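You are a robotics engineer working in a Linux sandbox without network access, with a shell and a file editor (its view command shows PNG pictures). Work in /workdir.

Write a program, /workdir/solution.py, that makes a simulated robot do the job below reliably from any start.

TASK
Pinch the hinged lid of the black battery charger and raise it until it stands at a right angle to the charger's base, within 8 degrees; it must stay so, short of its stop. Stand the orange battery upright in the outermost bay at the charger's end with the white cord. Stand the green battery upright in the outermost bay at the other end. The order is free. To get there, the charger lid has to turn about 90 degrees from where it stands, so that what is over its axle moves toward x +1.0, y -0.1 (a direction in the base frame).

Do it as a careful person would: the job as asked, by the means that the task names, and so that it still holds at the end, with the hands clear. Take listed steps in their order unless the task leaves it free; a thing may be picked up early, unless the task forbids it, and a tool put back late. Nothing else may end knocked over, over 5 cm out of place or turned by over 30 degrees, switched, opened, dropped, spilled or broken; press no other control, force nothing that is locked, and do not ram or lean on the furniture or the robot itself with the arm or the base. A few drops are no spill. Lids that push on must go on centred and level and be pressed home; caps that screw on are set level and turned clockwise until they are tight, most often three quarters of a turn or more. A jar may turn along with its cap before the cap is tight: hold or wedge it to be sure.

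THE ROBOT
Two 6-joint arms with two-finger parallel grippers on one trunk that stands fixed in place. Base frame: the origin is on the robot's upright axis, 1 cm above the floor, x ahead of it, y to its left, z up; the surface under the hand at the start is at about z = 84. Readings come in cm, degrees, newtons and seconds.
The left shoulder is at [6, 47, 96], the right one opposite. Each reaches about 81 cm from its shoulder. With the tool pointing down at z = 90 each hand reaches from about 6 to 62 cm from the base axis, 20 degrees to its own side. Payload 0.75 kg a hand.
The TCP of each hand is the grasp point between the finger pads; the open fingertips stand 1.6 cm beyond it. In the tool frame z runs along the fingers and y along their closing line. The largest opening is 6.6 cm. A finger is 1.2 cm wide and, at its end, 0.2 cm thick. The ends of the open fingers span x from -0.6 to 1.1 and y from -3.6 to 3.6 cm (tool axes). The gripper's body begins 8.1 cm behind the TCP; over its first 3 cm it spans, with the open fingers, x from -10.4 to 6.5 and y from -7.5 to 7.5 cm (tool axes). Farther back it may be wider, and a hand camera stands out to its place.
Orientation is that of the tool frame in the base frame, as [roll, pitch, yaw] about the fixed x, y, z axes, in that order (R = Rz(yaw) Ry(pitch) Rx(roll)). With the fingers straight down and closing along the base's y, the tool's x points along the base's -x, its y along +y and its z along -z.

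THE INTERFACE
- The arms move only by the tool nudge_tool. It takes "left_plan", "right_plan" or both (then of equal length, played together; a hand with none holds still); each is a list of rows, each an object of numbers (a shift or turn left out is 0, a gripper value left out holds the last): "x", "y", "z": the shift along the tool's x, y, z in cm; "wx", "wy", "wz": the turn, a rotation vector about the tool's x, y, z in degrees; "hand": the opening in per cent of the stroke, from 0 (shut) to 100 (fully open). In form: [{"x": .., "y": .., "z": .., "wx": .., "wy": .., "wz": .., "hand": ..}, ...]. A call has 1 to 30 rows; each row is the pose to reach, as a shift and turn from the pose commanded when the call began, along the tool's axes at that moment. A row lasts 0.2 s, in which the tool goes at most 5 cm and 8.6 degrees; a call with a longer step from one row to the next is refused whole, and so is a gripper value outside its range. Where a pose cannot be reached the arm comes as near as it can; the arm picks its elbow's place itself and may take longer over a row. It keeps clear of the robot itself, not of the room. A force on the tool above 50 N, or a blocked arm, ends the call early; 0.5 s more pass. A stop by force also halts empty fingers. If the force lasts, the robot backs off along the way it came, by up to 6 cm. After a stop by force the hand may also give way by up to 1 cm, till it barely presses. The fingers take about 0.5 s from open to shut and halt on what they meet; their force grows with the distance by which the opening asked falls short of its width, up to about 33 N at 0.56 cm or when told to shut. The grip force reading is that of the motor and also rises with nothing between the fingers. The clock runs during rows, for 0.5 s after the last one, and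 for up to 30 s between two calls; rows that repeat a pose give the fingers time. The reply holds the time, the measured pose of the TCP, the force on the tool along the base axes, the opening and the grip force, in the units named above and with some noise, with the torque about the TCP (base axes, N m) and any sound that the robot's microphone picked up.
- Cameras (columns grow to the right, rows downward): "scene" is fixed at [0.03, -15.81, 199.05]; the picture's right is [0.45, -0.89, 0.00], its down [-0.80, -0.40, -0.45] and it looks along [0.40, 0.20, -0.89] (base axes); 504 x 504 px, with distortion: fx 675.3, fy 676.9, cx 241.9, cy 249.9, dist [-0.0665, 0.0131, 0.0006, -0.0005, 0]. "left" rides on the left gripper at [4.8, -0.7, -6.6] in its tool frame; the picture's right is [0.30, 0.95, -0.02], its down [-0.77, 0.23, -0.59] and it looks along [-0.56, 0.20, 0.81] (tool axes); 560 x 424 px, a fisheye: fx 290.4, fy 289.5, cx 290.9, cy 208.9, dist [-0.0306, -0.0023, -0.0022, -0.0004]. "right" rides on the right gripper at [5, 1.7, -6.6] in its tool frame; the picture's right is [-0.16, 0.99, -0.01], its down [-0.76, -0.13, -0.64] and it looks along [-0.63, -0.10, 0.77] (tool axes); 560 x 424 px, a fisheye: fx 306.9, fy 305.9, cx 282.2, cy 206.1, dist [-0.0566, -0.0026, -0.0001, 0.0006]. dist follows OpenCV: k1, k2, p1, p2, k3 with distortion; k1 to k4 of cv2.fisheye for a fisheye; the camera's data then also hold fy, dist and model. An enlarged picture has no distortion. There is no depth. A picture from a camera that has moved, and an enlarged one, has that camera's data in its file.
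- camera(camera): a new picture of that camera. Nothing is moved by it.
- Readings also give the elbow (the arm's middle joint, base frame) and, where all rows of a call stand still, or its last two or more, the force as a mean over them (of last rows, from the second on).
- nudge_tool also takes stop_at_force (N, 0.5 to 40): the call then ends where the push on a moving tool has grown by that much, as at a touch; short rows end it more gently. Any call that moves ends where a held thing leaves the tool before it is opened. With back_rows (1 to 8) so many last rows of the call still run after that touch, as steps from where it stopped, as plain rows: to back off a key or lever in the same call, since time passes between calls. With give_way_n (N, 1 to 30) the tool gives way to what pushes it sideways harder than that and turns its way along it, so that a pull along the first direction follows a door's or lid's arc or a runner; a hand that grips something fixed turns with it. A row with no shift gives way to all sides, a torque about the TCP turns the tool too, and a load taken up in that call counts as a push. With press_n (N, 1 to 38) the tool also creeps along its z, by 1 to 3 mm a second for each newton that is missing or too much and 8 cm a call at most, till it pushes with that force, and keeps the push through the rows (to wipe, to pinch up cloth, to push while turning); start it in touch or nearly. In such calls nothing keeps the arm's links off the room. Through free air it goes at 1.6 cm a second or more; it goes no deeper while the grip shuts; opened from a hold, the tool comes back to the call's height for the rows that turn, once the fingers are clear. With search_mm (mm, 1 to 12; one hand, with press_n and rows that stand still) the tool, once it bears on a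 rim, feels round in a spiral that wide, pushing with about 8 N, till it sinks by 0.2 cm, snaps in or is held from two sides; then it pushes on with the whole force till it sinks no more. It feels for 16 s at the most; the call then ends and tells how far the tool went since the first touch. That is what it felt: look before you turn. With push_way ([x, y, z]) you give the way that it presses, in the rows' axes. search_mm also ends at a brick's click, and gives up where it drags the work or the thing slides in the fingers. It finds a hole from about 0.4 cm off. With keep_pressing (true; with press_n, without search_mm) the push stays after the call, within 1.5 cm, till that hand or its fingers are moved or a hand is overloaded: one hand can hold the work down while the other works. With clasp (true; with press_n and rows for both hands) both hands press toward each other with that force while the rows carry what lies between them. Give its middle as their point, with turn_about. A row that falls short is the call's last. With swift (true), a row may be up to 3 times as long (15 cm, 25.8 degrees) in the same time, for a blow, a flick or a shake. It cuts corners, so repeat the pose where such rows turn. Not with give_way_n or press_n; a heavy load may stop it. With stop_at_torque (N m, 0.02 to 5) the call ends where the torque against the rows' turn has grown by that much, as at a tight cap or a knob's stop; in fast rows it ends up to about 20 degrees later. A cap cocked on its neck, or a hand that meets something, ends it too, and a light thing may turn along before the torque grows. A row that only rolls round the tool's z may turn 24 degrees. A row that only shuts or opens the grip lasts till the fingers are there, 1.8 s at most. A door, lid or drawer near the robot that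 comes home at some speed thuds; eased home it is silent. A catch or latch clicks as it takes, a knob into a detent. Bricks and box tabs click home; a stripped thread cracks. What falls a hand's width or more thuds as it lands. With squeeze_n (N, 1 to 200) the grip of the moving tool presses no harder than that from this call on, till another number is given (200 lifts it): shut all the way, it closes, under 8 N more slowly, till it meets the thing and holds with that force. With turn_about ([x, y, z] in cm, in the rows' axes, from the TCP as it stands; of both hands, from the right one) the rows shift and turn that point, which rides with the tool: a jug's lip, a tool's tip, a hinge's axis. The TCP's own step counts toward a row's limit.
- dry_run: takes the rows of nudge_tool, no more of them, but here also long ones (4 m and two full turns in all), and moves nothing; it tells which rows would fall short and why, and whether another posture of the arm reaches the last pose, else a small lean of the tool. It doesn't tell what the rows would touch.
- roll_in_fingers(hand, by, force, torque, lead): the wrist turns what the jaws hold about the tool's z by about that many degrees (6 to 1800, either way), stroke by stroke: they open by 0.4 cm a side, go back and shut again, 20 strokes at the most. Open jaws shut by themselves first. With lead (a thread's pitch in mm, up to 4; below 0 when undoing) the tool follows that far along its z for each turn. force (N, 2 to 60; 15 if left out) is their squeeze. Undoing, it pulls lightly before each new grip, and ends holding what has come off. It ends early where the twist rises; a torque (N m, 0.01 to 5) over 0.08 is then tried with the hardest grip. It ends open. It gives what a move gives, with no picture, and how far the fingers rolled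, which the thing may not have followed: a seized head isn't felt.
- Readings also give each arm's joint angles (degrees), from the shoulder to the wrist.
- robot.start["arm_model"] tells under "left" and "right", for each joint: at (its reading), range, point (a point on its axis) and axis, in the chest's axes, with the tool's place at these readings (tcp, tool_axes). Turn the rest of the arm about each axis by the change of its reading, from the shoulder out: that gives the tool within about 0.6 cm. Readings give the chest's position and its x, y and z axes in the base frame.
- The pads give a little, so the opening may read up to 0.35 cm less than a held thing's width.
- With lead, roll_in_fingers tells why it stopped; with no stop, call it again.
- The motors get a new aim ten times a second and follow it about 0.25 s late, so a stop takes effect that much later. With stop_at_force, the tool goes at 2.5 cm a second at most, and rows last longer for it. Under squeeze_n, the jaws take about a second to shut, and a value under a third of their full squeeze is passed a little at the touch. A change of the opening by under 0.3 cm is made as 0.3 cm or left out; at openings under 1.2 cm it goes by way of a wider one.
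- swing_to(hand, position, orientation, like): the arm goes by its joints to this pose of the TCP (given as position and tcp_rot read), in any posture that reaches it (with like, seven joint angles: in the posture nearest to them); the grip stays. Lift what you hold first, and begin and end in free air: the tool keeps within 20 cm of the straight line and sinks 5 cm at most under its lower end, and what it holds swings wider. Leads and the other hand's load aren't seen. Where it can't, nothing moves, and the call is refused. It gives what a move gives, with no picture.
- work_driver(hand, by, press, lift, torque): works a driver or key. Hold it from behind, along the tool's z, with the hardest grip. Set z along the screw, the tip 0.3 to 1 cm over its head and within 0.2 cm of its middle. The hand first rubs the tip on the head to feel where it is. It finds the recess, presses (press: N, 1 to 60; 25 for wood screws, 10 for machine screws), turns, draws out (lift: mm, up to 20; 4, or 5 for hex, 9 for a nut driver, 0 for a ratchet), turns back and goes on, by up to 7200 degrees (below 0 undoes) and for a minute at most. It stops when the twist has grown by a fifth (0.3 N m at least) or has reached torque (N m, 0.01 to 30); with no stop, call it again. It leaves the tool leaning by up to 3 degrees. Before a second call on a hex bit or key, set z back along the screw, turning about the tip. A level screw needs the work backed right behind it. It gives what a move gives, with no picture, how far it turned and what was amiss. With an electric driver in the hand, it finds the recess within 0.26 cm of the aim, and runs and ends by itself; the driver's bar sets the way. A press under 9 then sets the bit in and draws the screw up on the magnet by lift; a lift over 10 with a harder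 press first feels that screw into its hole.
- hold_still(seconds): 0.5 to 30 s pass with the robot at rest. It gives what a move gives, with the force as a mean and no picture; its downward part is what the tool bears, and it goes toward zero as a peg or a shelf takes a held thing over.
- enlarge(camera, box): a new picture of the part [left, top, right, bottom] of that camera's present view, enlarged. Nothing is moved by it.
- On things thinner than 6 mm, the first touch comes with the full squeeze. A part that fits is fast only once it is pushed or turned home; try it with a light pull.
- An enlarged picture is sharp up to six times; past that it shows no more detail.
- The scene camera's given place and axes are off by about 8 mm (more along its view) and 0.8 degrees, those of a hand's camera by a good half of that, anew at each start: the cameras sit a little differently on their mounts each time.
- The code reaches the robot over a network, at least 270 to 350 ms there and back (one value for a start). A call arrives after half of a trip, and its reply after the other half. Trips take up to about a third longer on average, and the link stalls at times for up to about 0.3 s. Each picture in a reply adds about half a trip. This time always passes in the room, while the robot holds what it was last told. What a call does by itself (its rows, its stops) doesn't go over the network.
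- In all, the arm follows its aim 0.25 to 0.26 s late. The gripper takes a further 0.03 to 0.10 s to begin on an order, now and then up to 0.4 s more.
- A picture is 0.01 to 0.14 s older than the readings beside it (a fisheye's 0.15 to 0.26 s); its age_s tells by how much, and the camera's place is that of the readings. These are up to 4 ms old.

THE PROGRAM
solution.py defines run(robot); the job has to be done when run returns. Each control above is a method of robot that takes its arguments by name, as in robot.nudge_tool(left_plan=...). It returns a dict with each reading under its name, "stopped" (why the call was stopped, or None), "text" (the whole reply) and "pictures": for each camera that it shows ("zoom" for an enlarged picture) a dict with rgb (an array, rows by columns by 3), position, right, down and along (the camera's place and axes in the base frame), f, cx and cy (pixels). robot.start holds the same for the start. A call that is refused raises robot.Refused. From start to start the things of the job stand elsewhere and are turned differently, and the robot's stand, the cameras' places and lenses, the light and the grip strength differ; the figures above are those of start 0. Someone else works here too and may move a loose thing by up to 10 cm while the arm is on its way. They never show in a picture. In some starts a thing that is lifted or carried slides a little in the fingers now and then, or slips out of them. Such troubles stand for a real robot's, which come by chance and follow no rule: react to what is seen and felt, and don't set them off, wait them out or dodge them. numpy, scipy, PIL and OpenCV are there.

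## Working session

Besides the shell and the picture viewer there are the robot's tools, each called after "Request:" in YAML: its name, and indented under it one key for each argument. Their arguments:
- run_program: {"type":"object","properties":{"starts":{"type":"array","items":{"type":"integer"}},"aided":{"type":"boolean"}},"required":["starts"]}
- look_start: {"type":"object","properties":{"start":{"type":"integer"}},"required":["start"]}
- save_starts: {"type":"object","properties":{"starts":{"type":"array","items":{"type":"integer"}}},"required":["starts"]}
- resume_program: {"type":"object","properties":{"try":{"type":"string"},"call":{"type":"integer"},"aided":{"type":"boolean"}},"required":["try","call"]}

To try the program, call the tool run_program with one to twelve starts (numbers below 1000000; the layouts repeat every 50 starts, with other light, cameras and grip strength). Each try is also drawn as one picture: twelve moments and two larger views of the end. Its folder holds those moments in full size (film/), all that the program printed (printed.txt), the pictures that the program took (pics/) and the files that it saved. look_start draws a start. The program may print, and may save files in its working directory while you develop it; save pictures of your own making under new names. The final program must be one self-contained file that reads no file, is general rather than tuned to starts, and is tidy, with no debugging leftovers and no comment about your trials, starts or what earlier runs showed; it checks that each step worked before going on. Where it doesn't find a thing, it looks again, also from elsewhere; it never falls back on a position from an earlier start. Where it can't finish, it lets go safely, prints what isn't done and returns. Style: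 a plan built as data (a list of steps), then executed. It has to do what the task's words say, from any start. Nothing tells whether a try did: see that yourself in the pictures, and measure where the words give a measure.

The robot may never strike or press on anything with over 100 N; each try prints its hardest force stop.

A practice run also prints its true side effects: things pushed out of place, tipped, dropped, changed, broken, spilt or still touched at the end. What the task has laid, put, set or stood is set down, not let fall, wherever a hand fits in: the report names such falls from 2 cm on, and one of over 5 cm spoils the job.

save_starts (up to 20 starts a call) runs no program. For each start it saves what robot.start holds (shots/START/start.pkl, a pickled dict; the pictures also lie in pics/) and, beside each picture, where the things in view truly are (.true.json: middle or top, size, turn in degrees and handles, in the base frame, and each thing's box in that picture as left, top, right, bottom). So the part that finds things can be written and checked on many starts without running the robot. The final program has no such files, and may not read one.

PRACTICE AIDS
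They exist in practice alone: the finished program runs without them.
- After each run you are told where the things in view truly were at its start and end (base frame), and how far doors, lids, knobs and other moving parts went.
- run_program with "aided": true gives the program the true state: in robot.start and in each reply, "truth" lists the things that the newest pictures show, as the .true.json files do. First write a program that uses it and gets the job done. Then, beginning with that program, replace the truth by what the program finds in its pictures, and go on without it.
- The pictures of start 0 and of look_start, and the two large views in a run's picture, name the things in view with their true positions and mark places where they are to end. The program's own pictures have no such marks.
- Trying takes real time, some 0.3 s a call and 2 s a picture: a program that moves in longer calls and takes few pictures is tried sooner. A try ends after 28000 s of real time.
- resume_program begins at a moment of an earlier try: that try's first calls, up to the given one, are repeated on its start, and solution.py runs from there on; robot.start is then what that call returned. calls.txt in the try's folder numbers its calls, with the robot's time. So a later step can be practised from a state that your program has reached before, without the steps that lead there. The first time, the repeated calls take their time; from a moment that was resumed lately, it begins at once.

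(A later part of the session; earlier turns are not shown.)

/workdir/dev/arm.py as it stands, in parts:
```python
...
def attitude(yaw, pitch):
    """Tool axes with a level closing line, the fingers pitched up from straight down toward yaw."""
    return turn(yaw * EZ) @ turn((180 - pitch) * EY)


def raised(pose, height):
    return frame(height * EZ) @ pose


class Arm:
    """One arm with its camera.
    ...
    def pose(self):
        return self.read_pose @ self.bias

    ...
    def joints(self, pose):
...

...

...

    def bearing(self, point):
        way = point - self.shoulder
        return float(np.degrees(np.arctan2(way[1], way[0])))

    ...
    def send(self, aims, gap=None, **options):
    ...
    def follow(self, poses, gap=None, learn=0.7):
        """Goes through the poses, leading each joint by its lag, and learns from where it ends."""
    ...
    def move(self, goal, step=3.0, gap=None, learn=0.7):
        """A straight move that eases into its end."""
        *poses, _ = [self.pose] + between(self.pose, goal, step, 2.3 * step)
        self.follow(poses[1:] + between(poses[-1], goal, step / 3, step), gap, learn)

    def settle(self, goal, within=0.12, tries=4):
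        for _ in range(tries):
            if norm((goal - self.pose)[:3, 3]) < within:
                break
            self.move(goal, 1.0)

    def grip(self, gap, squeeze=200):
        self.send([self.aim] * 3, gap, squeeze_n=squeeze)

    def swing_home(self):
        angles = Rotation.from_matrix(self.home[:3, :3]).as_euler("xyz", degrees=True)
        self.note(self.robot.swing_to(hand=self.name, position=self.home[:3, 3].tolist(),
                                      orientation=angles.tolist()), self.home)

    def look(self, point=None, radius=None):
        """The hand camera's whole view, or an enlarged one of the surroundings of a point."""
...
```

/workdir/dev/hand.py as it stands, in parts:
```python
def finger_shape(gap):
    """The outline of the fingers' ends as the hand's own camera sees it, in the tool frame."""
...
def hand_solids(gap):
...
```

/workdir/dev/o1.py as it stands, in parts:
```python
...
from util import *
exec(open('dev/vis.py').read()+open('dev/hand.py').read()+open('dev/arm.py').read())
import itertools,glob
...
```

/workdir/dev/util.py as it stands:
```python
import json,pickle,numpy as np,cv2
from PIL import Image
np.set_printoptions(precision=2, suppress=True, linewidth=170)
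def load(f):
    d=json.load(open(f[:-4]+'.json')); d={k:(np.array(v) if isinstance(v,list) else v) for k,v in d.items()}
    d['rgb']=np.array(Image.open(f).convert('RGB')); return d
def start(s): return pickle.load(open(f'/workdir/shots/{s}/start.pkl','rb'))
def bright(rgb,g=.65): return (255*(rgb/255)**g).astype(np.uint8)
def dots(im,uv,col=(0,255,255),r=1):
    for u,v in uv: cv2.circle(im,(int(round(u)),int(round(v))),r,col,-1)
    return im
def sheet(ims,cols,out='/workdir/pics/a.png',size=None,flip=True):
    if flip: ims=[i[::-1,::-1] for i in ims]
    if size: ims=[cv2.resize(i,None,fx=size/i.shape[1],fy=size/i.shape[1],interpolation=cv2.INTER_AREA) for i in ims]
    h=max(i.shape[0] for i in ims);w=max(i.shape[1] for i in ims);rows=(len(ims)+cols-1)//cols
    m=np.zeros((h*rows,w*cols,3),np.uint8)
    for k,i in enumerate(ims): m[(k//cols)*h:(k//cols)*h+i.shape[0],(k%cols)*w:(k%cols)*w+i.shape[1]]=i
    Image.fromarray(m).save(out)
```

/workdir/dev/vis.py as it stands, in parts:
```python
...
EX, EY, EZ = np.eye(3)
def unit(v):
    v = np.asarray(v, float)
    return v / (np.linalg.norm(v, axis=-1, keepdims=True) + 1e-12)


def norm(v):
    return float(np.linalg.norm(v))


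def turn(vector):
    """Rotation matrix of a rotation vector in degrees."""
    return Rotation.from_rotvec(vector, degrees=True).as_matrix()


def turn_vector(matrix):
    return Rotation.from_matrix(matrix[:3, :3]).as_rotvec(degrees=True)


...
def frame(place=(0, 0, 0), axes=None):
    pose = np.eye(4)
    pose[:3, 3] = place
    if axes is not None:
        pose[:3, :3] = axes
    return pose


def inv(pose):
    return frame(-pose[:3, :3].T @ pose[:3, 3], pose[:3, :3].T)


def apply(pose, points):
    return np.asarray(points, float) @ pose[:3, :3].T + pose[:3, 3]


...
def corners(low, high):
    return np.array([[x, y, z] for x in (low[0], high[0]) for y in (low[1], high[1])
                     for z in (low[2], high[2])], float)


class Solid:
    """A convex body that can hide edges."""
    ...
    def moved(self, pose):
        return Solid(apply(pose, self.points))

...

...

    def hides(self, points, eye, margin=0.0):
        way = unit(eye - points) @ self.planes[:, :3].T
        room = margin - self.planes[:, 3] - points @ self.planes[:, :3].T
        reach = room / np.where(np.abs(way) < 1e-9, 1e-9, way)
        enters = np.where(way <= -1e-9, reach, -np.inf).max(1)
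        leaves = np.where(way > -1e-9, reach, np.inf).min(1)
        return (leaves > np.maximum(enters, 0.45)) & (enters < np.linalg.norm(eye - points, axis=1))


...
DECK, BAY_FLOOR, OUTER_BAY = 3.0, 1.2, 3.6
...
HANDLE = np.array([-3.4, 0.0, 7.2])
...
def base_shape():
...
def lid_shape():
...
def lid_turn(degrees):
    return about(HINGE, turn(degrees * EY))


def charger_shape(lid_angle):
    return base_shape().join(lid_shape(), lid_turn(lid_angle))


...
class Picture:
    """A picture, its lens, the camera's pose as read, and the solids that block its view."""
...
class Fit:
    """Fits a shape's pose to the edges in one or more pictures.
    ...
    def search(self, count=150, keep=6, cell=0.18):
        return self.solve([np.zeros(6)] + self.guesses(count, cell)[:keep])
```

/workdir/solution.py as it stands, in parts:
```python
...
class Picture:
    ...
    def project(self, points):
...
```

View /workdir/pics/a.png

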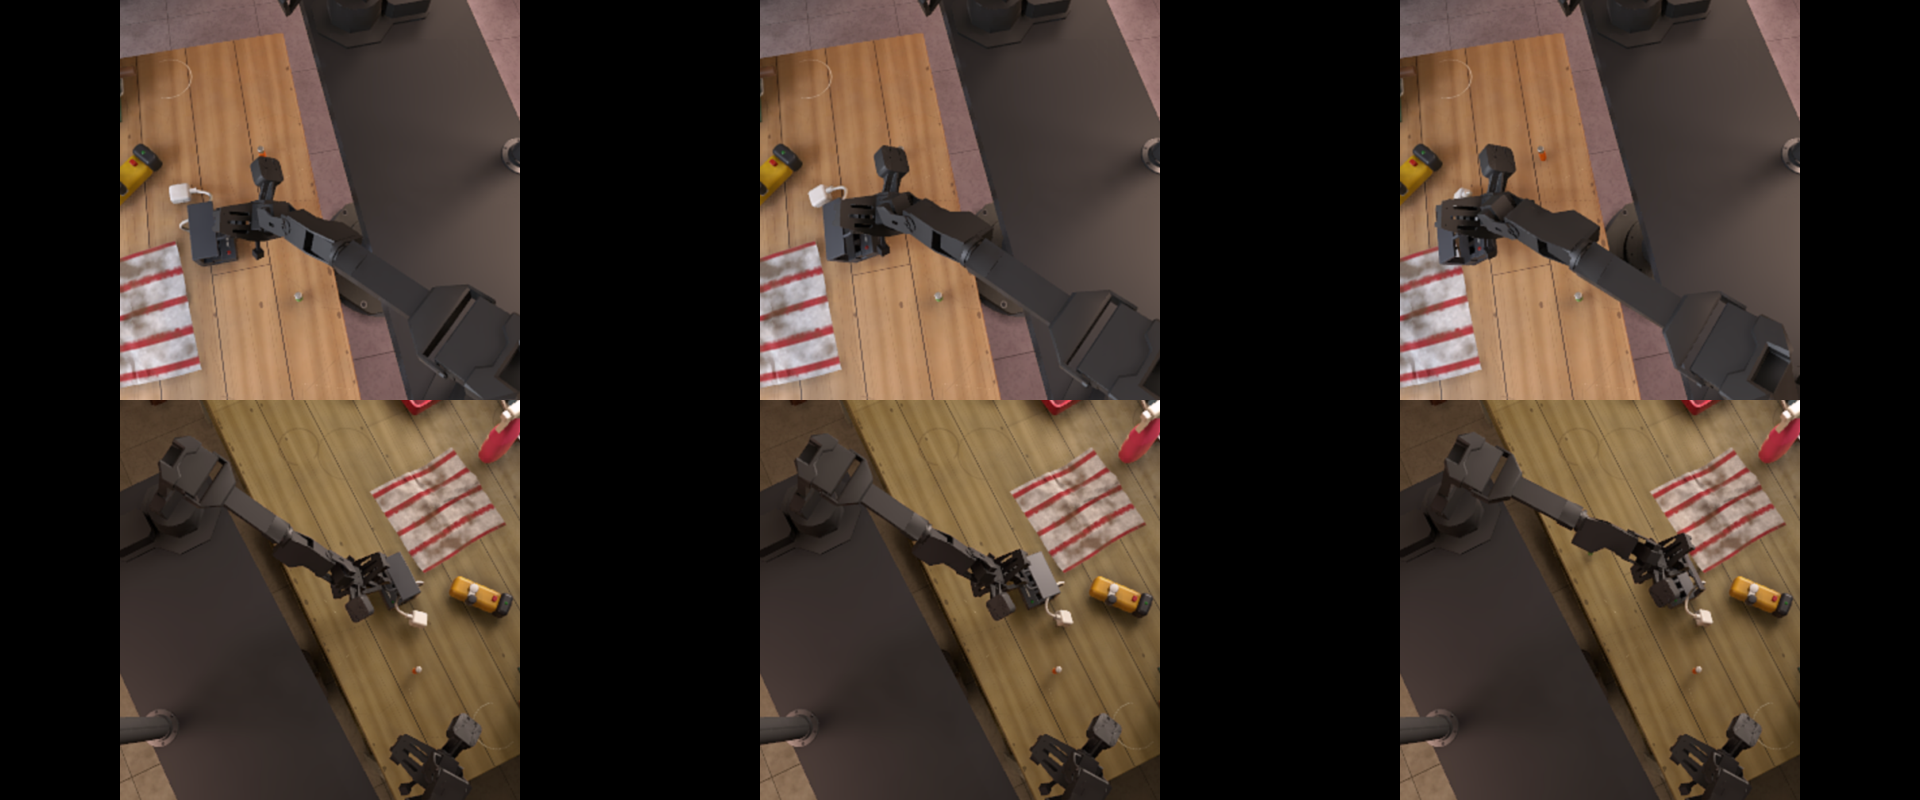

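```bash
cd /workdir && python3 - <<'EOF'
import re
s=open('dev/vis.py').read()
s=s.replace('''    def hides(self, points, eye, margin=0.0):''','''    def distance(self, points):
        """A lower bound of the distance to the nearest of the points."""
        return (points @ self.planes[:, :3].T + self.planes[:, 3]).max(1).min()

    def wire(self):
        """Points along the body's edges."""
        faces = ConvexHull(self.points).simplices
        edges = np.unique(np.sort(np.vstack([faces[:, :2], faces[:, 1:], faces[:, ::2]])), axis=0)
        return np.vstack([np.linspace(a, b, int(norm(a - b) / 1.5) + 2) for a, b in self.points[edges]])

    def hides(self, points, eye, margin=0.0):''')
open('dev/vis.py','w').write(s)
s=open('dev/arm.py').read()
s=s.replace('''    def bearing(self, point):''','''    def slack(self, poses):
        """How far, in cm or the like, the poses stay inside what the arm does well."""
        stretch = max(norm(apply(pose, -self.hand * EZ) - self.shoulder) for pose in poses)
        wrist = np.array([self.joints(pose)[3:] for pose in poses])
        return min(self.upper + self.fore - 1 - stretch, (wrist[:, 1].min() - 12) / 4,
                   ([170, 122, 170] - np.abs(wrist)).min() / 4)

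    def solids(self, gap):
        return hand_solids(gap) + [Solid(corners((-1.4, -1.4, -2.6), (1.4, 1.4, 0))).moved(self.mount)]

    def bearing(self, point):''')
open('dev/arm.py','w').write(s)
EOF
cat > dev/e6.py <<'EOF'
import pickle, itertools
np.set_printoptions(precision=2, suppress=True, linewidth=160)
LOG=[]
def truth_charger(r):
    T={t['name']:t for t in r['truth']};ch=T['battery charger']
    return frame([*ch['centre'][:2],ch['foot_top_z'][0]],turn((ch['yaw']+90)*EZ))
def tstate(r):
    T={t['name']:t for t in r['truth']}
    return T.get('charger lid',{}).get('now'),*[T.get('battery charger',{}).get(k) for k in('centre','yaw','tilt')]
def keep(tag,pic,*a):
    LOG.append((tag,dict(rgb=pic.rgb,position=pic.pose[:3,3],right=pic.pose[:3,0],down=pic.pose[:3,1],along=pic.pose[:3,2],f=pic.focal[0],fy=pic.focal[1],cx=pic.centre[0],cy=pic.centre[1],model=pic.lens,dist=pic.dist,blockers=[(s.points,m) for s,m in pic.blockers]),*a))
def sight(a,o,C,lid,spread=(1,1,1,3,3,3),use=True):
    pic=a.look(apply(C,[0,0,4]),10)
    pic.blockers+=[(s.moved(inv(pic.pose)@o.pose),.3) for s in o.solids(o.gap)[:4]]
    c,sup=Fit(charger_shape(lid) if lid is not None else base_shape(),[(pic,inv(pic.pose)@C)],spread,[0,0,3]).search()
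    keep('ch',pic,C@c,lid,o.pose,o.gap,o.mount,C)
    new=C@inv(C@c)@a.pose
    print(a.name,'sight',(new-a.pose)[:3,3],turn_vector(c),round(sup,2))
    if use and sup>.35:a.bias=inv(a.read_pose)@new
def pinch_pose(a,pitch,lean,ang,back=0):
    R=attitude(0,pitch)@turn(lean*a.side*EX)@turn(-90*a.side*EZ)
    return frame(apply(lid_turn(ang),HANDLE),R)@frame([-.3,0,-.55-back])
def hold_pose(a,yaw,pitch,back=0):
    return frame([-2.6,3.0*a.side,DECK+.25*back],attitude(-yaw*a.side,pitch))@frame([-.8,0,-1.65-back])
def plan(A,C,bats):
    things=np.vstack([np.linspace(b-2.5*EZ,b+1.9*EZ,6) for b in apply(inv(C),bats)])
    lid=np.vstack([apply(lid_turn(x),lid_shape().solids[0].wire()) for x in range(0,91,15)])
    out=[]
    for l,h in(A,A[::-1]):
        SL,SH=l.solids(2.2),h.solids(0);WL=np.vstack([s.wire() for s in SL])
        def room(S,P,pts): 
            pts=np.vstack([apply(inv(p),pts) for p in P]);return min(s.distance(pts) for s in S)
        L=[];H=[]
        for k in itertools.product((35,42,50),(20,30,40)):
            P=[pinch_pose(l,*k,x,b) for x,b in[(0,6),(0,0),(30,0),(60,0),(90,0),(90,5)]]
            L.append((k,np.vstack([apply(p,WL) for p in P]),[l.slack([C@p for p in P]),room(SL,P,things)-.75]))
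        for k in itertools.product((45,60,75),(40,47,55)):
            P=[hold_pose(h,*k,b) for b in(0,3,6)]
            H.append((k,P[0],[h.slack([C@p for p in P]),room(SH,P,things)-.75,room(SH,P,lid)+1.2,3 if h.side>0 else 1.2]))
        for (kl,W,ml),(kh,p,mh) in itertools.product(L,H):
            m=np.array(ml+mh+[room(SH,[p],W)])
            out.append((np.exp(-1.5*m).sum()+.002*(kl[1]+kh[1]),l,h,kl,kh,m))
    return min(out,key=lambda x:x[0])[1:]
def run(robot):
    rd=dict(robot.start)
    A=[Arm(robot,h,rd) for h in('left','right')]
    for a in A:
        a.swing_home();pic=a.look();keep('home',pic);pic.blockers=[]
        c,sup=Fit(finger_shape(a.gap),[(pic,inv(a.mount))],[.5,.5,.5,.4,.4,.4],[0,0,0]).search(30,8,.1)
        a.mount=inv(c)@a.mount
        if sup<.8:print('calib',sup)
    r=robot.camera(camera='scene');keep('scene',Picture(r['pictures']['scene']),r['truth']);C=truth_charger(r)
    l,h,kl,kh,m=plan(A,C,np.array([t['centre'] for t in r['truth'] if t['name']=='rechargeable battery']))
    print(l.name,kl,kh,m,tstate(r))
    try:
        hp=lambda b:C@hold_pose(h,*kh,b)
        h.move(hp(6));sight(h,l,C,0)
        h.move(hp(2),1.5);sight(h,l,C,0,(.3,.3,.3,1,1,1));h.grip(0,20)
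        h.move(raised(hp(0),.4),.8);h.settle(raised(hp(0),.4))
        h.move(hp(0),.5)
        way=unit((h.shoulder-C[:3,3])*[1,1,0])*.45-EZ
        h.send([frame(way*d)@h.aim for d in np.linspace(.3,2,6)]);print('press',(h.pose-hp(0))[:3,3],rd[h.name+'_wrist_force'],tstate(rd))
        at=lambda b,x=0:C@pinch_pose(l,*kl,x,b)
        l.move(at(6),gap=4);sight(l,h,C,0)
        l.move(at(2.5),1.5,gap=2.2);sight(l,h,C,0,(.3,.3,.3,1,1,1))
        l.move(at(0),.8);l.settle(at(0))
        l.grip(0,6);print(l.gap,rd[l.name+'_gripper_force'],tstate(rd))
        for a0,a1 in[(0,15),(15,45),(45,70),(70,90)]:
            l.follow([at(0,x) for x in np.arange(a0+2.5,a1+.1,2.5)],learn=.5)
            print(a1,(l.pose-at(0,a1))[:3,3],l.gap,tstate(rd))
            sight(l,h,C,None,(.3,.3,.3,1,1,1),False)
        keep('lid',h.look(),C)
        l.grip(2);print(tstate(rd))
        l.move(at(3,90),.6);l.move(at(8,90));print(tstate(rd));sight(l,h,C,88)
        h.send([frame(-way*d)@h.aim for d in np.linspace(.3,2,6)]);h.move(hp(6),1);h.grip(6.6);sight(h,l,C,88);print(tstate(rd))
    finally:
        pickle.dump(LOG,open('log.pkl','wb'))
EOF
cat dev/vis.py dev/hand.py dev/arm.py dev/e6.py > solution.py
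cat > dev/o2.py <<'EOF'
import sys,glob,time; sys.path.insert(0,'/workdir/dev')
from util import *
exec(open('solution.py').read())
class R: pass
for s in range(40):
    r=R(); r.start=start(s)
    A=[Arm(r,h,dict(r.start)) for h in('left','right')]
    T=json.load(open(glob.glob(f'shots/{s}/pics/*scene.true.json')[0]))
    T=T if isinstance(T,list) else T['things']
    C=truth_charger({'truth':T});t=time.time()
    l,h,kl,kh,m=plan(A,C,np.array([t['centre'] for t in T if t['name']=='rechargeable battery']))
    print(s,l.name,kl,kh,m.round(1),round(time.time()-t,1))
EOF
python3 dev/o2.py
```

```text
0 left (35, 40) (75, 55) [2.2 2.1 3.5 2.6 1.3 1.2 2.1] 0.4
1 right (35, 30) (75, 55) [2.7 4.7 4.1 2.  1.3 3.  1.6] 0.4
2 right (35, 30) (75, 55) [3.1 5.  5.7 3.2 1.3 3.  1.6] 0.4
3 right (35, 30) (75, 55) [2.9 4.6 4.9 3.7 1.3 3.  1.7] 0.4
4 right (35, 30) (75, 55) [1.8 6.4 3.9 3.4 1.3 3.  1.6] 0.4
5 right (35, 30) (75, 55) [2.8 6.  6.7 2.4 1.3 3.  1.6] 0.4
6 right (35, 30) (75, 55) [1.7 5.  3.7 6.1 1.3 3.  1.3] 0.4
7 right (35, 30) (75, 55) [1.4 3.8 5.1 3.9 1.3 3.  1.3] 0.4
8 right (35, 30) (75, 55) [1.4 8.3 6.  1.5 1.3 3.  1.8] 0.4
9 right (35, 40) (60, 55) [1.3 4.6 3.7 3.1 1.9 3.  1.6] 0.4
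10 left (35, 30) (75, 55) [1.2 6.6 2.7 6.1 1.3 1.2 1.7] 0.4
11 right (35, 30) (60, 55) [1.  3.7 3.  3.1 1.9 3.  1. ] 0.4
12 right (35, 30) (75, 55) [2.1 7.  4.7 0.6 1.3 3.  1.6] 0.4
13 right (35, 30) (75, 55) [2.1 6.4 6.9 1.8 1.3 3.  1.9] 0.4
14 left (35, 20) (75, 55) [3.1 6.8 2.  5.4 1.3 1.2 0.7] 0.4
15 right (35, 30) (75, 55) [1.6 1.3 3.8 3.1 1.3 3.  1.3] 0.4
16 right (35, 30) (75, 55) [1.5 2.5 5.  4.  1.3 3.  1.6] 0.4
17 right (35, 30) (75, 55) [1.4 1.8 5.5 2.6 1.3 3.  1.8] 0.4
18 right (42, 30) (60, 55) [1.6 1.9 1.6 2.4 1.9 3.  1.5] 0.4
19 left (35, 20) (75, 55) [2.9 5.5 1.6 2.3 1.3 1.2 0.7] 0.4
20 right (35, 30) (75, 55) [1.9 7.8 5.6 3.  1.3 3.  1.6] 0.4
21 right (35, 40) (75, 55) [2.6 3.5 4.5 3.8 1.3 3.  2.1] 0.4
22 left (35, 20) (75, 55) [3.7 7.3 2.1 2.3 1.3 1.2 0.8] 0.4
23 left (35, 40) (60, 40) [1.2 3.1 2.4 2.1 1.5 1.2 1. ] 0.4
24 right (35, 30) (75, 55) [2.6 3.3 5.7 3.4 1.3 3.  1.5] 0.4
25 right (35, 30) (75, 55) [1.6 2.6 4.  4.3 1.3 3.  1.4] 0.4
26 left (35, 30) (75, 55) [1.7 1.8 3.2 3.8 1.3 1.2 1.5] 0.4
27 right (35, 30) (75, 55) [1.9 8.  3.7 2.3 1.3 3.  1.8] 0.4
28 right (35, 30) (75, 55) [2.7 5.1 3.7 3.6 1.3 3.  1.6] 0.4
29 right (35, 30) (75, 55) [2.6 4.7 5.3 3.6 1.3 3.  1.6] 0.4
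30 left (35, 20) (75, 55) [2.6 6.8 5.  3.1 1.3 1.2 0.8] 0.4
31 right (42, 30) (75, 55) [1.6 8.4 4.5 1.6 1.3 3.  1.7] 0.4
32 right (35, 40) (75, 55) [1.1 8.9 6.6 3.5 1.3 3.  2.1] 0.4
33 right (35, 30) (75, 55) [1.3 2.5 7.1 1.4 1.3 3.  1.5] 0.4
34 right (35, 30) (60, 55) [2.6 5.6 1.9 4.9 1.9 3.  1.3] 0.4
35 right (35, 30) (75, 55) [2.  7.7 7.6 3.9 1.3 3.  1.6] 0.4
36 right (35, 30) (75, 55) [2.6 9.8 4.1 1.1 1.3 3.  1.5] 0.4
37 right (35, 30) (75, 55) [2.8 6.3 4.1 0.7 1.3 3.  1.4] 0.4
38 left (35, 20) (75, 55) [3.  6.8 2.4 2.6 1.3 1.2 0.7] 0.4
39 left (35, 30) (75, 55) [1.9 1.7 5.6 3.2 1.3 1.2 1.3] 0.4
```

Request:
run_program:
  starts: [2,11,20,14]
  aided: true

```text
start 2: the program ran to its end; ended at 68 s after 42 calls; force stops 0; side effects: none; picture: runs/008_start2/film.png
truly, at the start (base frame, cm): charger lid middle [49.1, 3.7, 91.6], turned to -0.0 degrees (shut 0.0, open 100.0); rechargeable battery middle [34.5, 19.5, 87.0], turned 142.0 degrees; first charger bay top [48.3, 7.3, 85.6], turned -92.0 degrees; rechargeable battery middle [35.7, -11.9, 87.0], turned -62.0 degrees; fourth charger bay top [48.1, 0.1, 85.6], turned -92.0 degrees; battery charger middle [48.2, 3.7, 87.9], turned -92.0 degrees; battery charger cord middle [51.1, -1.0, 87.7]; battery charger plug middle [53.8, -6.4, 86.6], turned -92.0 degrees; torch switch middle [61.9, -14.5, 89.3], slid to 0.0 (shut 0.0, open 0.8); torch crank middle [65.1, -9.5, 90.9], turned to 0.0 degrees (shut 0.0, open 360.0); dynamo torch middle [64.2, -12.8, 86.9], turned -142.0 degrees
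truly, at the end (base frame, cm): charger lid middle [52.1, 3.4, 94.4], turned to 87.8 degrees (shut 0.0, open 100.0); rechargeable battery middle [34.5, 19.5, 87.0], turned 142.0 degrees; first charger bay top [48.6, 7.1, 85.6], turned -91.0 degrees; rechargeable battery middle [35.7, -11.9, 87.0], turned -62.0 degrees; fourth charger bay top [48.5, -0.1, 85.6], turned -91.0 degrees; first charger contact middle [51.4, 7.0, 95.4], slid to -0.0 (shut 0.0, open 0.4); fourth charger contact middle [51.3, -0.2, 95.4], slid to -0.0 (shut 0.0, open 0.4); second charger contact middle [51.4, 4.6, 95.4], slid to -0.0 (shut 0.0, open 0.4); third charger contact middle [51.4, 2.2, 95.4], slid to -0.0 (shut 0.0, open 0.4); battery charger middle [48.5, 3.5, 87.9], turned -91.0 degrees; battery charger cord middle [51.4, -1.1, 87.8]; battery charger plug middle [53.8, -6.4, 86.6], turned -93.0 degrees; torch crank middle [65.1, -9.5, 90.9], turned to 0.0 degrees (shut 0.0, open 360.0); torch switch middle [61.9, -14.5, 89.3], slid to 0.0 (shut 0.0, open 0.8); linen napkin middle [68.5, 16.1, 84.6], its own corners [[55.0, 28.1, 84.5], [56.7, 2.6, 84.5], [82.0, 4.4, 84.5], [80.3, 29.4, 84.5]], 98% lying open; dynamo torch middle [64.2, -12.8, 86.9], turned -142.0 degrees
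truly, parts that move: charger lid turns from 0 (shut) to 100 (open) degrees: -0 at the start, -0 to 87.9 on the way, 87.8 at the end; torch switch slides from 0 (shut) to 8 (open) mm: 0 at the start, 0 to 0 on the way, 0 at the end; torch crank turns from 0 (shut) to 360 (open) degrees: 0 at the start, 0 to 0 on the way, 0 at the end; soap flaker crank turns from 0 (shut) to 360 (open) degrees: 0 at the start, 0 to 0 on the way, 0 at the end; stain spray trigger turns from 0 (shut) to 18 (open) degrees: -0 at the start, -0 to -0 on the way, -0 at the end; first charger contact slides from 0 (shut) to 4 (open) mm: -0 at the start, -0 to -0 on the way, -0 at the end; second charger contact slides from 0 (shut) to 4 (open) mm: -0 at the start, -0 to -0 on the way, -0 at the end; third charger contact slides from 0 (shut) to 4 (open) mm: -0 at the start, -0 to -0 on the way, -0 at the end
right (35, 30) (75, 55) [3.14 5.   5.71 3.31 1.32 3.   2.11] (-0.0, [48.2, 3.7, 87.9], -92.0, 0)
left sight [ 0.06 -0.27  0.07] [ 1.51 -1.6   0.72] 0.66
left sight [-0.12  0.02  0.07] [-0.17 -0.15 -0.17] 0.65
press [-0.32 -0.05 -0.04] [9.1, -7.6, 14.0] (-0.0, [48.3, 3.4, 87.9], -91.0, 0)
right sight [-0.64  0.68  0.26] [ 1.83  2.3  -1.59] 0.57
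right sight [ 0.1   0.   -0.03] [ 0.05 -0.17 -0.11] 0.53
0.55 7.5 (0.3, [48.2, 3.4, 87.9], -92.0, 0)
15 [-0.27 -0.02 -1.46] 0.55 (3.3, [48.2, 3.4, 87.9], -92.0, 0)
right sight [ 0.14 -0.01 -0.  ] [ 0.03 -0.44 -0.08] 0.36
45 [-0.39  0.15 -0.55] 0.55 (38.4, [48.5, 3.5, 87.9], -91.0, 0)
right sight [-0.13 -0.19  0.05] [-0.16 -0.6   0.58] 0.65
70 [-0.21  0.24  0.02] 0.55 (67.5, [48.5, 3.5, 87.9], -91.0, 0)
right sight [-0.17 -0.31  0.05] [-0.18 -0.29  0.81] 0.67
90 [-0.19  0.32  0.07] 0.55 (87.5, [48.5, 3.5, 87.9], -91.0, 0)
right sight [-0.25 -0.52  0.28] [-0.58  0.16  0.83] 0.52
(87.9, [48.5, 3.5, 87.9], -91.0, 0)
(87.8, [48.5, 3.5, 87.9], -91.0, 0)
right sight [-0.25 -0.3   0.03] [ 0.21 -0.34  1.09] 0.62
left sight [-0.08  0.3  -0.12] [0.29 0.27 1.24] 0.65
(87.8, [48.5, 3.5, 87.9], -91.0, 0)

start 11: the program ran to its end; ended at 66 s after 38 calls; force stops 0; side effects: none; picture: runs/008_start11/film.png
truly, at the start (base frame, cm): charger lid middle [47.7, 4.5, 92.5], turned to -0.0 degrees (shut 0.0, open 100.0); rechargeable battery middle [29.7, 23.4, 87.9], turned -104.0 degrees; rechargeable battery middle [34.6, -11.8, 87.9], turned 50.0 degrees; battery charger middle [46.7, 4.6, 88.8], turned -96.0 degrees; battery charger cord middle [49.2, -0.2, 88.5]; battery charger plug middle [51.6, -5.5, 87.5], turned -94.0 degrees; torch crank middle [58.8, -10.3, 91.8], turned to 0.0 degrees (shut 0.0, open 360.0); torch switch middle [59.6, -16.2, 90.2], slid to 0.0 (shut 0.0, open 0.8); dynamo torch middle [60.2, -13.4, 87.8], turned -102.0 degrees; soap flaker crank middle [57.6, -34.9, 95.1], turned to 0.0 degrees (shut 0.0, open 360.0)
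truly, at the end (base frame, cm): charger lid middle [50.7, 4.1, 95.3], turned to 90.5 degrees (shut 0.0, open 100.0); rechargeable battery middle [29.7, 23.4, 87.9], turned -104.0 degrees; first charger bay top [47.3, 8.1, 86.5], turned -96.0 degrees; rechargeable battery middle [34.6, -11.8, 87.9], turned 50.0 degrees; fourth charger bay top [46.6, 1.0, 86.5], turned -96.0 degrees; first charger contact middle [50.4, 7.8, 96.3], slid to -0.0 (shut 0.0, open 0.4); fourth charger contact middle [49.6, 0.6, 96.3], slid to -0.0 (shut 0.0, open 0.4); second charger contact middle [50.1, 5.4, 96.3], slid to -0.0 (shut 0.0, open 0.4); third charger contact middle [49.9, 3.0, 96.3], slid to -0.0 (shut 0.0, open 0.4); battery charger middle [46.9, 4.5, 88.8], turned -96.0 degrees; battery charger cord middle [49.5, -0.2, 88.6]; battery charger plug middle [51.7, -5.5, 87.5], turned -94.0 degrees; torch crank middle [58.8, -10.3, 91.8], turned to 0.0 degrees (shut 0.0, open 360.0); torch switch middle [59.6, -16.2, 90.2], slid to 0.0 (shut 0.0, open 0.8); linen napkin middle [68.0, 15.3, 85.5], its own corners [[55.5, 28.3, 85.4], [55.1, 2.8, 85.4], [80.5, 2.5, 85.4], [80.8, 27.6, 85.4]], 98% lying open; dynamo torch middle [60.2, -13.4, 87.8], turned -102.0 degrees
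truly, parts that move: charger lid turns from 0 (shut) to 100 (open) degrees: -0 at the start, -0 to 90.5 on the way, 90.5 at the end; torch crank turns from 0 (shut) to 360 (open) degrees: 0 at the start, 0 to 0 on the way, 0 at the end; torch switch slides from 0 (shut) to 8 (open) mm: 0 at the start, 0 to 0 on the way, 0 at the end; soap flaker crank turns from 0 (shut) to 360 (open) degrees: 0 at the start, 0 to 0 on the way, 0 at the end; flake drawer slides from 0 (shut) to 80 (open) mm: 0 at the start, 0 to 0 on the way, 0 at the end; stain spray trigger turns from 0 (shut) to 18 (open) degrees: -0 at the start, -0 to -0 on the way, -0 at the end; first charger contact slides from 0 (shut) to 4 (open) mm: -0 at the start, -0 to -0 on the way, -0 at the end; second charger contact slides from 0 (shut) to 4 (open) mm: -0 at the start, -0 to -0 on the way, -0 at the end
right (35, 30) (75, 55) [0.99 3.67 6.77 5.95 1.32 3.   1.76] (-0.0, [46.7, 4.6, 88.8], -96.0, 0)
left sight [0.08 0.28 0.17] [ 0.98  0.78 -1.37] 0.69
left sight [0.02 0.02 0.05] [-0.31 -0.44 -0.09] 0.66
press [0.09 0.16 0.05] [11.4, -7.5, 16.5] (-0.0, [46.7, 4.5, 88.8], -96.0, 0)
right sight [-0.4   0.16  0.32] [-3.77 -2.43  2.84] 0.54
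right sight [-0.11  0.03  0.  ] [-0.14  0.89  0.13] 0.58
0.56 8.0 (0.3, [46.8, 4.5, 88.8], -96.0, 0)
15 [-0.25  0.07 -1.47] 0.56 (4.1, [46.8, 4.5, 88.8], -96.0, 0)
right sight [ 0.05 -0.04  0.1 ] [-0.26 -0.57  0.03] 0.34
45 [-0.4   0.17 -0.39] 0.56 (40.8, [46.9, 4.5, 88.8], -96.0, 0)
right sight [-0.1  -0.13  0.07] [-0.3  -0.36  0.04] 0.57
70 [-0.21  0.14  0.03] 0.56 (69.7, [46.9, 4.5, 88.8], -96.0, 0)
right sight [-0.05 -0.2   0.33] [-0.5  -0.59  0.3 ] 0.71
90 [-0.18  0.16  0.11] 0.56 (90.3, [46.9, 4.5, 88.8], -96.0, 0)
right sight [-0.02 -0.21  0.29] [-0.42 -0.82  0.47] 0.6
(90.5, [46.9, 4.5, 88.8], -96.0, 0)
(90.5, [46.9, 4.5, 88.8], -96.0, 0)
right sight [-0.47 -0.11  0.1 ] [0.07 0.37 0.28] 0.62
left sight [-0.28  0.13 -0.01] [0.13 0.47 0.34] 0.67
(90.5, [46.9, 4.5, 88.8], -96.0, 0)

start 20: the program ran to its end; ended at 66 s after 41 calls; force stops 0; side effects: none; picture: runs/008_start20/film.png
truly, at the start (base frame, cm): charger lid middle [45.9, 4.1, 93.0], turned to -0.0 degrees (shut 0.0, open 100.0); rechargeable battery middle [31.0, 21.0, 88.3], turned -26.0 degrees; first charger bay top [45.1, 7.7, 87.0], turned -93.0 degrees; rechargeable battery middle [39.4, -16.8, 88.3], turned -170.0 degrees; fourth charger bay top [44.8, 0.6, 87.0], turned -93.0 degrees; battery charger middle [45.0, 4.2, 89.2], turned -93.0 degrees; battery charger plug middle [45.3, -6.4, 88.0], turned -126.0 degrees; battery charger cord middle [47.0, 0.3, 89.6]; torch crank middle [58.7, -7.7, 92.2], turned to 0.0 degrees (shut 0.0, open 360.0); linen napkin middle [65.5, 16.2, 85.9], its own corners [[52.2, 28.4, 85.8], [53.4, 2.9, 85.8], [78.8, 4.3, 85.8], [77.4, 29.3, 85.8]], 98% lying open; torch switch middle [63.8, -10.8, 90.6], slid to 0.0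 (shut 0.0, open 0.8); dynamo torch middle [62.0, -8.6, 88.3], turned -52.0 degrees; soap flaker crank middle [58.5, -34.5, 95.6], turned to 0.0 degrees (shut 0.0, open 360.0)
truly, at the end (base frame, cm): charger lid middle [48.7, 3.7, 95.8], turned to 89.6 degrees (shut 0.0, open 100.0); rechargeable battery middle [31.0, 21.0, 88.3], turned -26.0 degrees; first charger bay top [45.1, 7.4, 87.0], turned -92.0 degrees; rechargeable battery middle [39.4, -16.8, 88.3], turned -170.0 degrees; fourth charger bay top [44.8, 0.2, 87.0], turned -92.0 degrees; first charger contact middle [48.1, 7.3, 96.7], slid to -0.0 (shut 0.0, open 0.4); second charger contact middle [48.0, 4.9, 96.7], slid to -0.0 (shut 0.0, open 0.4); fourth charger contact middle [47.8, 0.1, 96.7], slid to -0.0 (shut 0.0, open 0.4); third charger contact middle [47.9, 2.5, 96.7], slid to -0.0 (shut 0.0, open 0.4); battery charger middle [45.0, 3.8, 89.2], turned -92.0 degrees; battery charger cord middle [47.8, -0.7, 90.2]; battery charger plug middle [46.3, -6.9, 87.6], turned -108.0 degrees; torch crank middle [58.7, -7.7, 92.2], turned to 0.0 degrees (shut 0.0, open 360.0); linen napkin middle [65.5, 16.2, 85.9], its own corners [[52.2, 28.4, 85.8], [53.4, 2.9, 85.8], [78.8, 4.3, 85.8], [77.4, 29.3, 85.8]], 98% lying open; torch switch middle [63.8, -10.8, 90.6], slid to 0.0 (shut 0.0, open 0.8); dynamo torch middle [62.0, -8.6, 88.3], turned -52.0 degrees
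truly, parts that move: charger lid turns from 0 (shut) to 100 (open) degrees: -0 at the start, -0 to 89.6 on the way, 89.6 at the end; torch crank turns from 0 (shut) to 360 (open) degrees: 0 at the start, 0 to 0 on the way, 0 at the end; torch switch slides from 0 (shut) to 8 (open) mm: 0 at the start, 0 to 0 on the way, 0 at the end; soap flaker crank turns from 0 (shut) to 360 (open) degrees: 0 at the start, 0 to 0 on the way, 0 at the end; flake drawer slides from 0 (shut) to 80 (open) mm: 0 at the start, 0 to 0 on the way, 0 at the end; stain spray trigger turns from 0 (shut) to 18 (open) degrees: -0 at the start, -0 to -0 on the way, -0 at the end; first charger contact slides from 0 (shut) to 4 (open) mm: -0 at the start, -0 to -0 on the way, -0 at the end; second charger contact slides from 0 (shut) to 4 (open) mm: -0 at the start, -0 to -0 on the way, -0 at the end
right (35, 30) (75, 55) [1.86 7.8  5.59 2.57 1.32 3.   1.62] (-0.0, [45.0, 4.2, 89.2], -93.0, 0)
left sight [-0.97 -1.1  -1.04] [-0.71  0.57  5.28] 0.38
left sight [-0.3   0.09  0.33] [-1.31  0.64  0.32] 0.55
press [ 0.15  0.31 -0.11] [4.7, -5.0, 15.2] (-0.0, [44.9, 3.8, 89.2], -92.0, 0)
right sight [ 0.29 -0.17 -0.09] [-1.97 -2.39  4.6 ] 0.6
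right sight [ 0.16 -0.18 -0.01] [-0.1   0.02 -0.07] 0.58
0.59 4.3 (0.8, [45.0, 3.8, 89.2], -92.0, 0)
15 [-0.03 -0.1  -0.69] 0.59 (9.7, [45.0, 3.8, 89.2], -92.0, 0)
right sight [ 0.06 -0.03 -0.02] [-0.03 -1.28 -0.39] 0.46
45 [-0.06 -0.08 -0.2 ] 0.59 (43.2, [45.0, 3.8, 89.2], -92.0, 0)
right sight [-0.01  0.02  0.17] [ 0.06 -0.96 -0.99] 0.66
70 [ 0.   -0.04 -0.15] 0.59 (68.9, [45.0, 3.8, 89.2], -92.0, 0)
right sight [-0.21  0.05  0.22] [ 0.19 -0.24 -0.88] 0.62
90 [ 0.03  0.01 -0.12] 0.59 (89.4, [45.0, 3.8, 89.2], -92.0, 0)
right sight [-0.09 -0.04  0.21] [-0.25 -0.59 -1.02] 0.47
(89.6, [45.0, 3.8, 89.2], -92.0, 0)
(89.6, [45.0, 3.8, 89.2], -92.0, 0)
right sight [-0.77  0.17  0.15] [-0.32  0.66 -1.48] 0.71
left sight [ 0.09  0.52 -0.21] [-0.18  0.53  0.63] 0.57
(89.6, [45.0, 3.8, 89.2], -92.0, 0)

start 14: the program ran to its end; ended at 66 s after 41 calls; force stops 0; side effects: none; picture: runs/008_start14/film.png
truly, at the start (base frame, cm): charger lid middle [44.7, 4.3, 92.9], turned to -0.0 degrees (shut 0.0, open 100.0); rechargeable battery middle [41.2, 13.2, 88.2], turned -159.0 degrees; first charger bay top [43.9, 8.0, 86.9], turned -93.0 degrees; rechargeable battery middle [39.3, -20.2, 88.2], turned -14.0 degrees; fourth charger bay top [43.6, 0.8, 86.9], turned -93.0 degrees; battery charger middle [43.7, 4.4, 89.1], turned -93.0 degrees; battery charger cord middle [46.6, -0.4, 88.9]; battery charger plug middle [49.1, -5.9, 87.8], turned -93.0 degrees; torch crank middle [58.0, -4.3, 92.1], turned to 0.0 degrees (shut 0.0, open 360.0); torch switch middle [61.0, -9.4, 90.5], slid to 0.0 (shut 0.0, open 0.8); dynamo torch middle [60.5, -6.6, 88.2], turned -79.0 degrees
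truly, at the end (base frame, cm): charger lid middle [47.6, 4.1, 95.6], turned to 88.1 degrees (shut 0.0, open 100.0); rechargeable battery middle [41.2, 13.2, 88.2], turned -159.0 degrees; first charger bay top [44.3, 8.0, 86.9], turned -94.0 degrees; fourth charger bay top [43.7, 0.8, 86.9], turned -94.0 degrees; fourth charger contact middle [46.6, 0.6, 96.6], slid to -0.0 (shut 0.0, open 0.4); third charger contact middle [46.8, 3.0, 96.6], slid to -0.0 (shut 0.0, open 0.4); first charger contact middle [47.2, 7.8, 96.6], slid to -0.0 (shut 0.0, open 0.4); battery charger cord middle [46.7, -0.5, 88.9]; second charger contact middle [47.0, 5.4, 96.6], slid to -0.0 (shut 0.0, open 0.4); battery charger plug middle [49.1, -5.9, 87.8], turned -94.0 degrees; battery charger middle [44.0, 4.4, 89.1], turned -94.0 degrees; torch crank middle [58.0, -4.3, 92.1], turned to 0.0 degrees (shut 0.0, open 360.0); torch switch middle [61.0, -9.4, 90.5], slid to 0.0 (shut 0.0, open 0.8); dynamo torch middle [60.5, -6.6, 88.2], turned -79.0 degrees; linen napkin middle [64.3, 16.4, 85.8], its own corners [[51.0, 28.6, 85.7], [52.2, 3.1, 85.7], [77.5, 4.4, 85.7], [76.3, 29.5, 85.7]], 98% lying open; rechargeable battery middle [78.6, -14.4, 88.2], turned -93.0 degrees
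truly, parts that move: charger lid turns from 0 (shut) to 100 (open) degrees: -0 at the start, -0 to 88.1 on the way, 88.1 at the end; torch crank turns from 0 (shut) to 360 (open) degrees: 0 at the start, 0 to 0 on the way, 0 at the end; torch switch slides from 0 (shut) to 8 (open) mm: 0 at the start, 0 to 0 on the way, 0 at the end; flake drawer slides from 0 (shut) to 80 (open) mm: 0 at the start, 0 to 0 on the way, 0 at the end; soap flaker crank turns from 0 (shut) to 360 (open) degrees: 0 at the start, 0 to 0 on the way, 0 at the end; fourth charger contact slides from 0 (shut) to 4 (open) mm: -0 at the start, -0 to -0 on the way, -0 at the end; third charger contact slides from 0 (shut) to 4 (open) mm: -0 at the start, -0 to -0 on the way, -0 at the end; second charger contact slides from 0 (shut) to 4 (open) mm: -0 at the start, -0 to -0 on the way, -0 at the end
left (35, 20) (75, 55) [3.11 6.78 2.01 5.22 1.32 1.2  0.92] (-0.0, [43.7, 4.4, 89.1], -93.0, 0)
right sight [ 2.36 -0.62  0.01] [-4.33 -0.34 -0.93] 0.31
right sight [ 1.26 -0.48  0.61] [-0.17  0.12 -1.17] 0.27
press [-0.33 -0.15 -0.54] [6.4, 9.1, 9.4] (0.1, [43.8, 4.5, 89.1], -93.0, 0)
left sight [-0.23 -0.19 -0.12] [-1.54  2.08  1.86] 0.65
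left sight [0.03 0.02 0.14] [ 0.05 -0.81 -0.01] 0.68
0.56 7.8 (-0.0, [43.7, 4.5, 89.1], -93.0, 0)
15 [-0.2  -0.08 -0.56] 0.56 (9.6, [43.7, 4.5, 89.1], -93.0, 0)
left sight [ 0.11 -0.02  0.1 ] [ 0.14 -0.61 -0.23] 0.42
45 [-0.2  -0.16 -0.16] 0.56 (41.3, [44.0, 4.4, 89.1], -94.0, 0)
left sight [-0.1   0.09  0.09] [ 0.17 -0.96 -1.37] 0.62
70 [-0.15 -0.21  0.01] 0.56 (67.9, [44.0, 4.4, 89.1], -94.0, 0)
left sight [-0.08  0.11 -0.04] [-0.06 -0.46 -1.43] 0.72
90 [-0.12 -0.22  0.03] 0.56 (87.9, [44.0, 4.4, 89.1], -94.0, 0)
left sight [-0.11  0.11 -0.04] [ 0.   -0.67 -1.37] 0.68
(88.1, [44.0, 4.4, 89.1], -94.0, 0)
(88.1, [44.0, 4.4, 89.1], -94.0, 0)
left sight [-0.3   0.05  0.06] [-0.13 -0.33 -1.72] 0.7
right sight [ 1.27 -1.31  0.57] [-3.78 -4.94  4.32] 0.49
(88.1, [44.0, 4.4, 89.1], -94.0, 0)
```

```bash
cd /workdir && cat >> dev/util.py <<'EOF'
def lib():
    g={}
    exec(open('/workdir/solution.py').read(),g); return g
def unpack(g,d):
    p=g['Picture'](d); p.blockers=[(g['Solid'](a),m) for a,m in d.get('blockers',[])]; return p
def overlay(g,p,shape,pose,im=None,col=(0,255,255)):
    im=bright(p.rgb).copy() if im is None else im
    rel=g['inv'](p.pose)@pose
    pt,_,_=g['visible_outline'](p,shape,rel)
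    return dots(im,p.project(g['apply'](rel,pt)),col)
def log(run): return pickle.load(open(f'/workdir/runs/{run}/log.pkl','rb'))
EOF
cat > dev/v2.py <<'EOF'
import sys; sys.path.insert(0,'/workdir/dev')
from util import *
g=lib(); globals().update(g)
ims=[]
for s,ks in ((14,(0,1,9,7)),(20,(0,1,7,8)),(2,(0,2,3,8))):
    L=[e for e in log(f'008_start{s}') if e[0]=='ch']
    for k in ks:
        e=L[k];p=unpack(g,e[1])
        ims.append(overlay(g,p,charger_shape(e[3]) if e[3] is not None else base_shape(),e[2]))
sheet(ims,4,size=480)
EOF
python3 dev/v2.py
```

```text
(no output)
```

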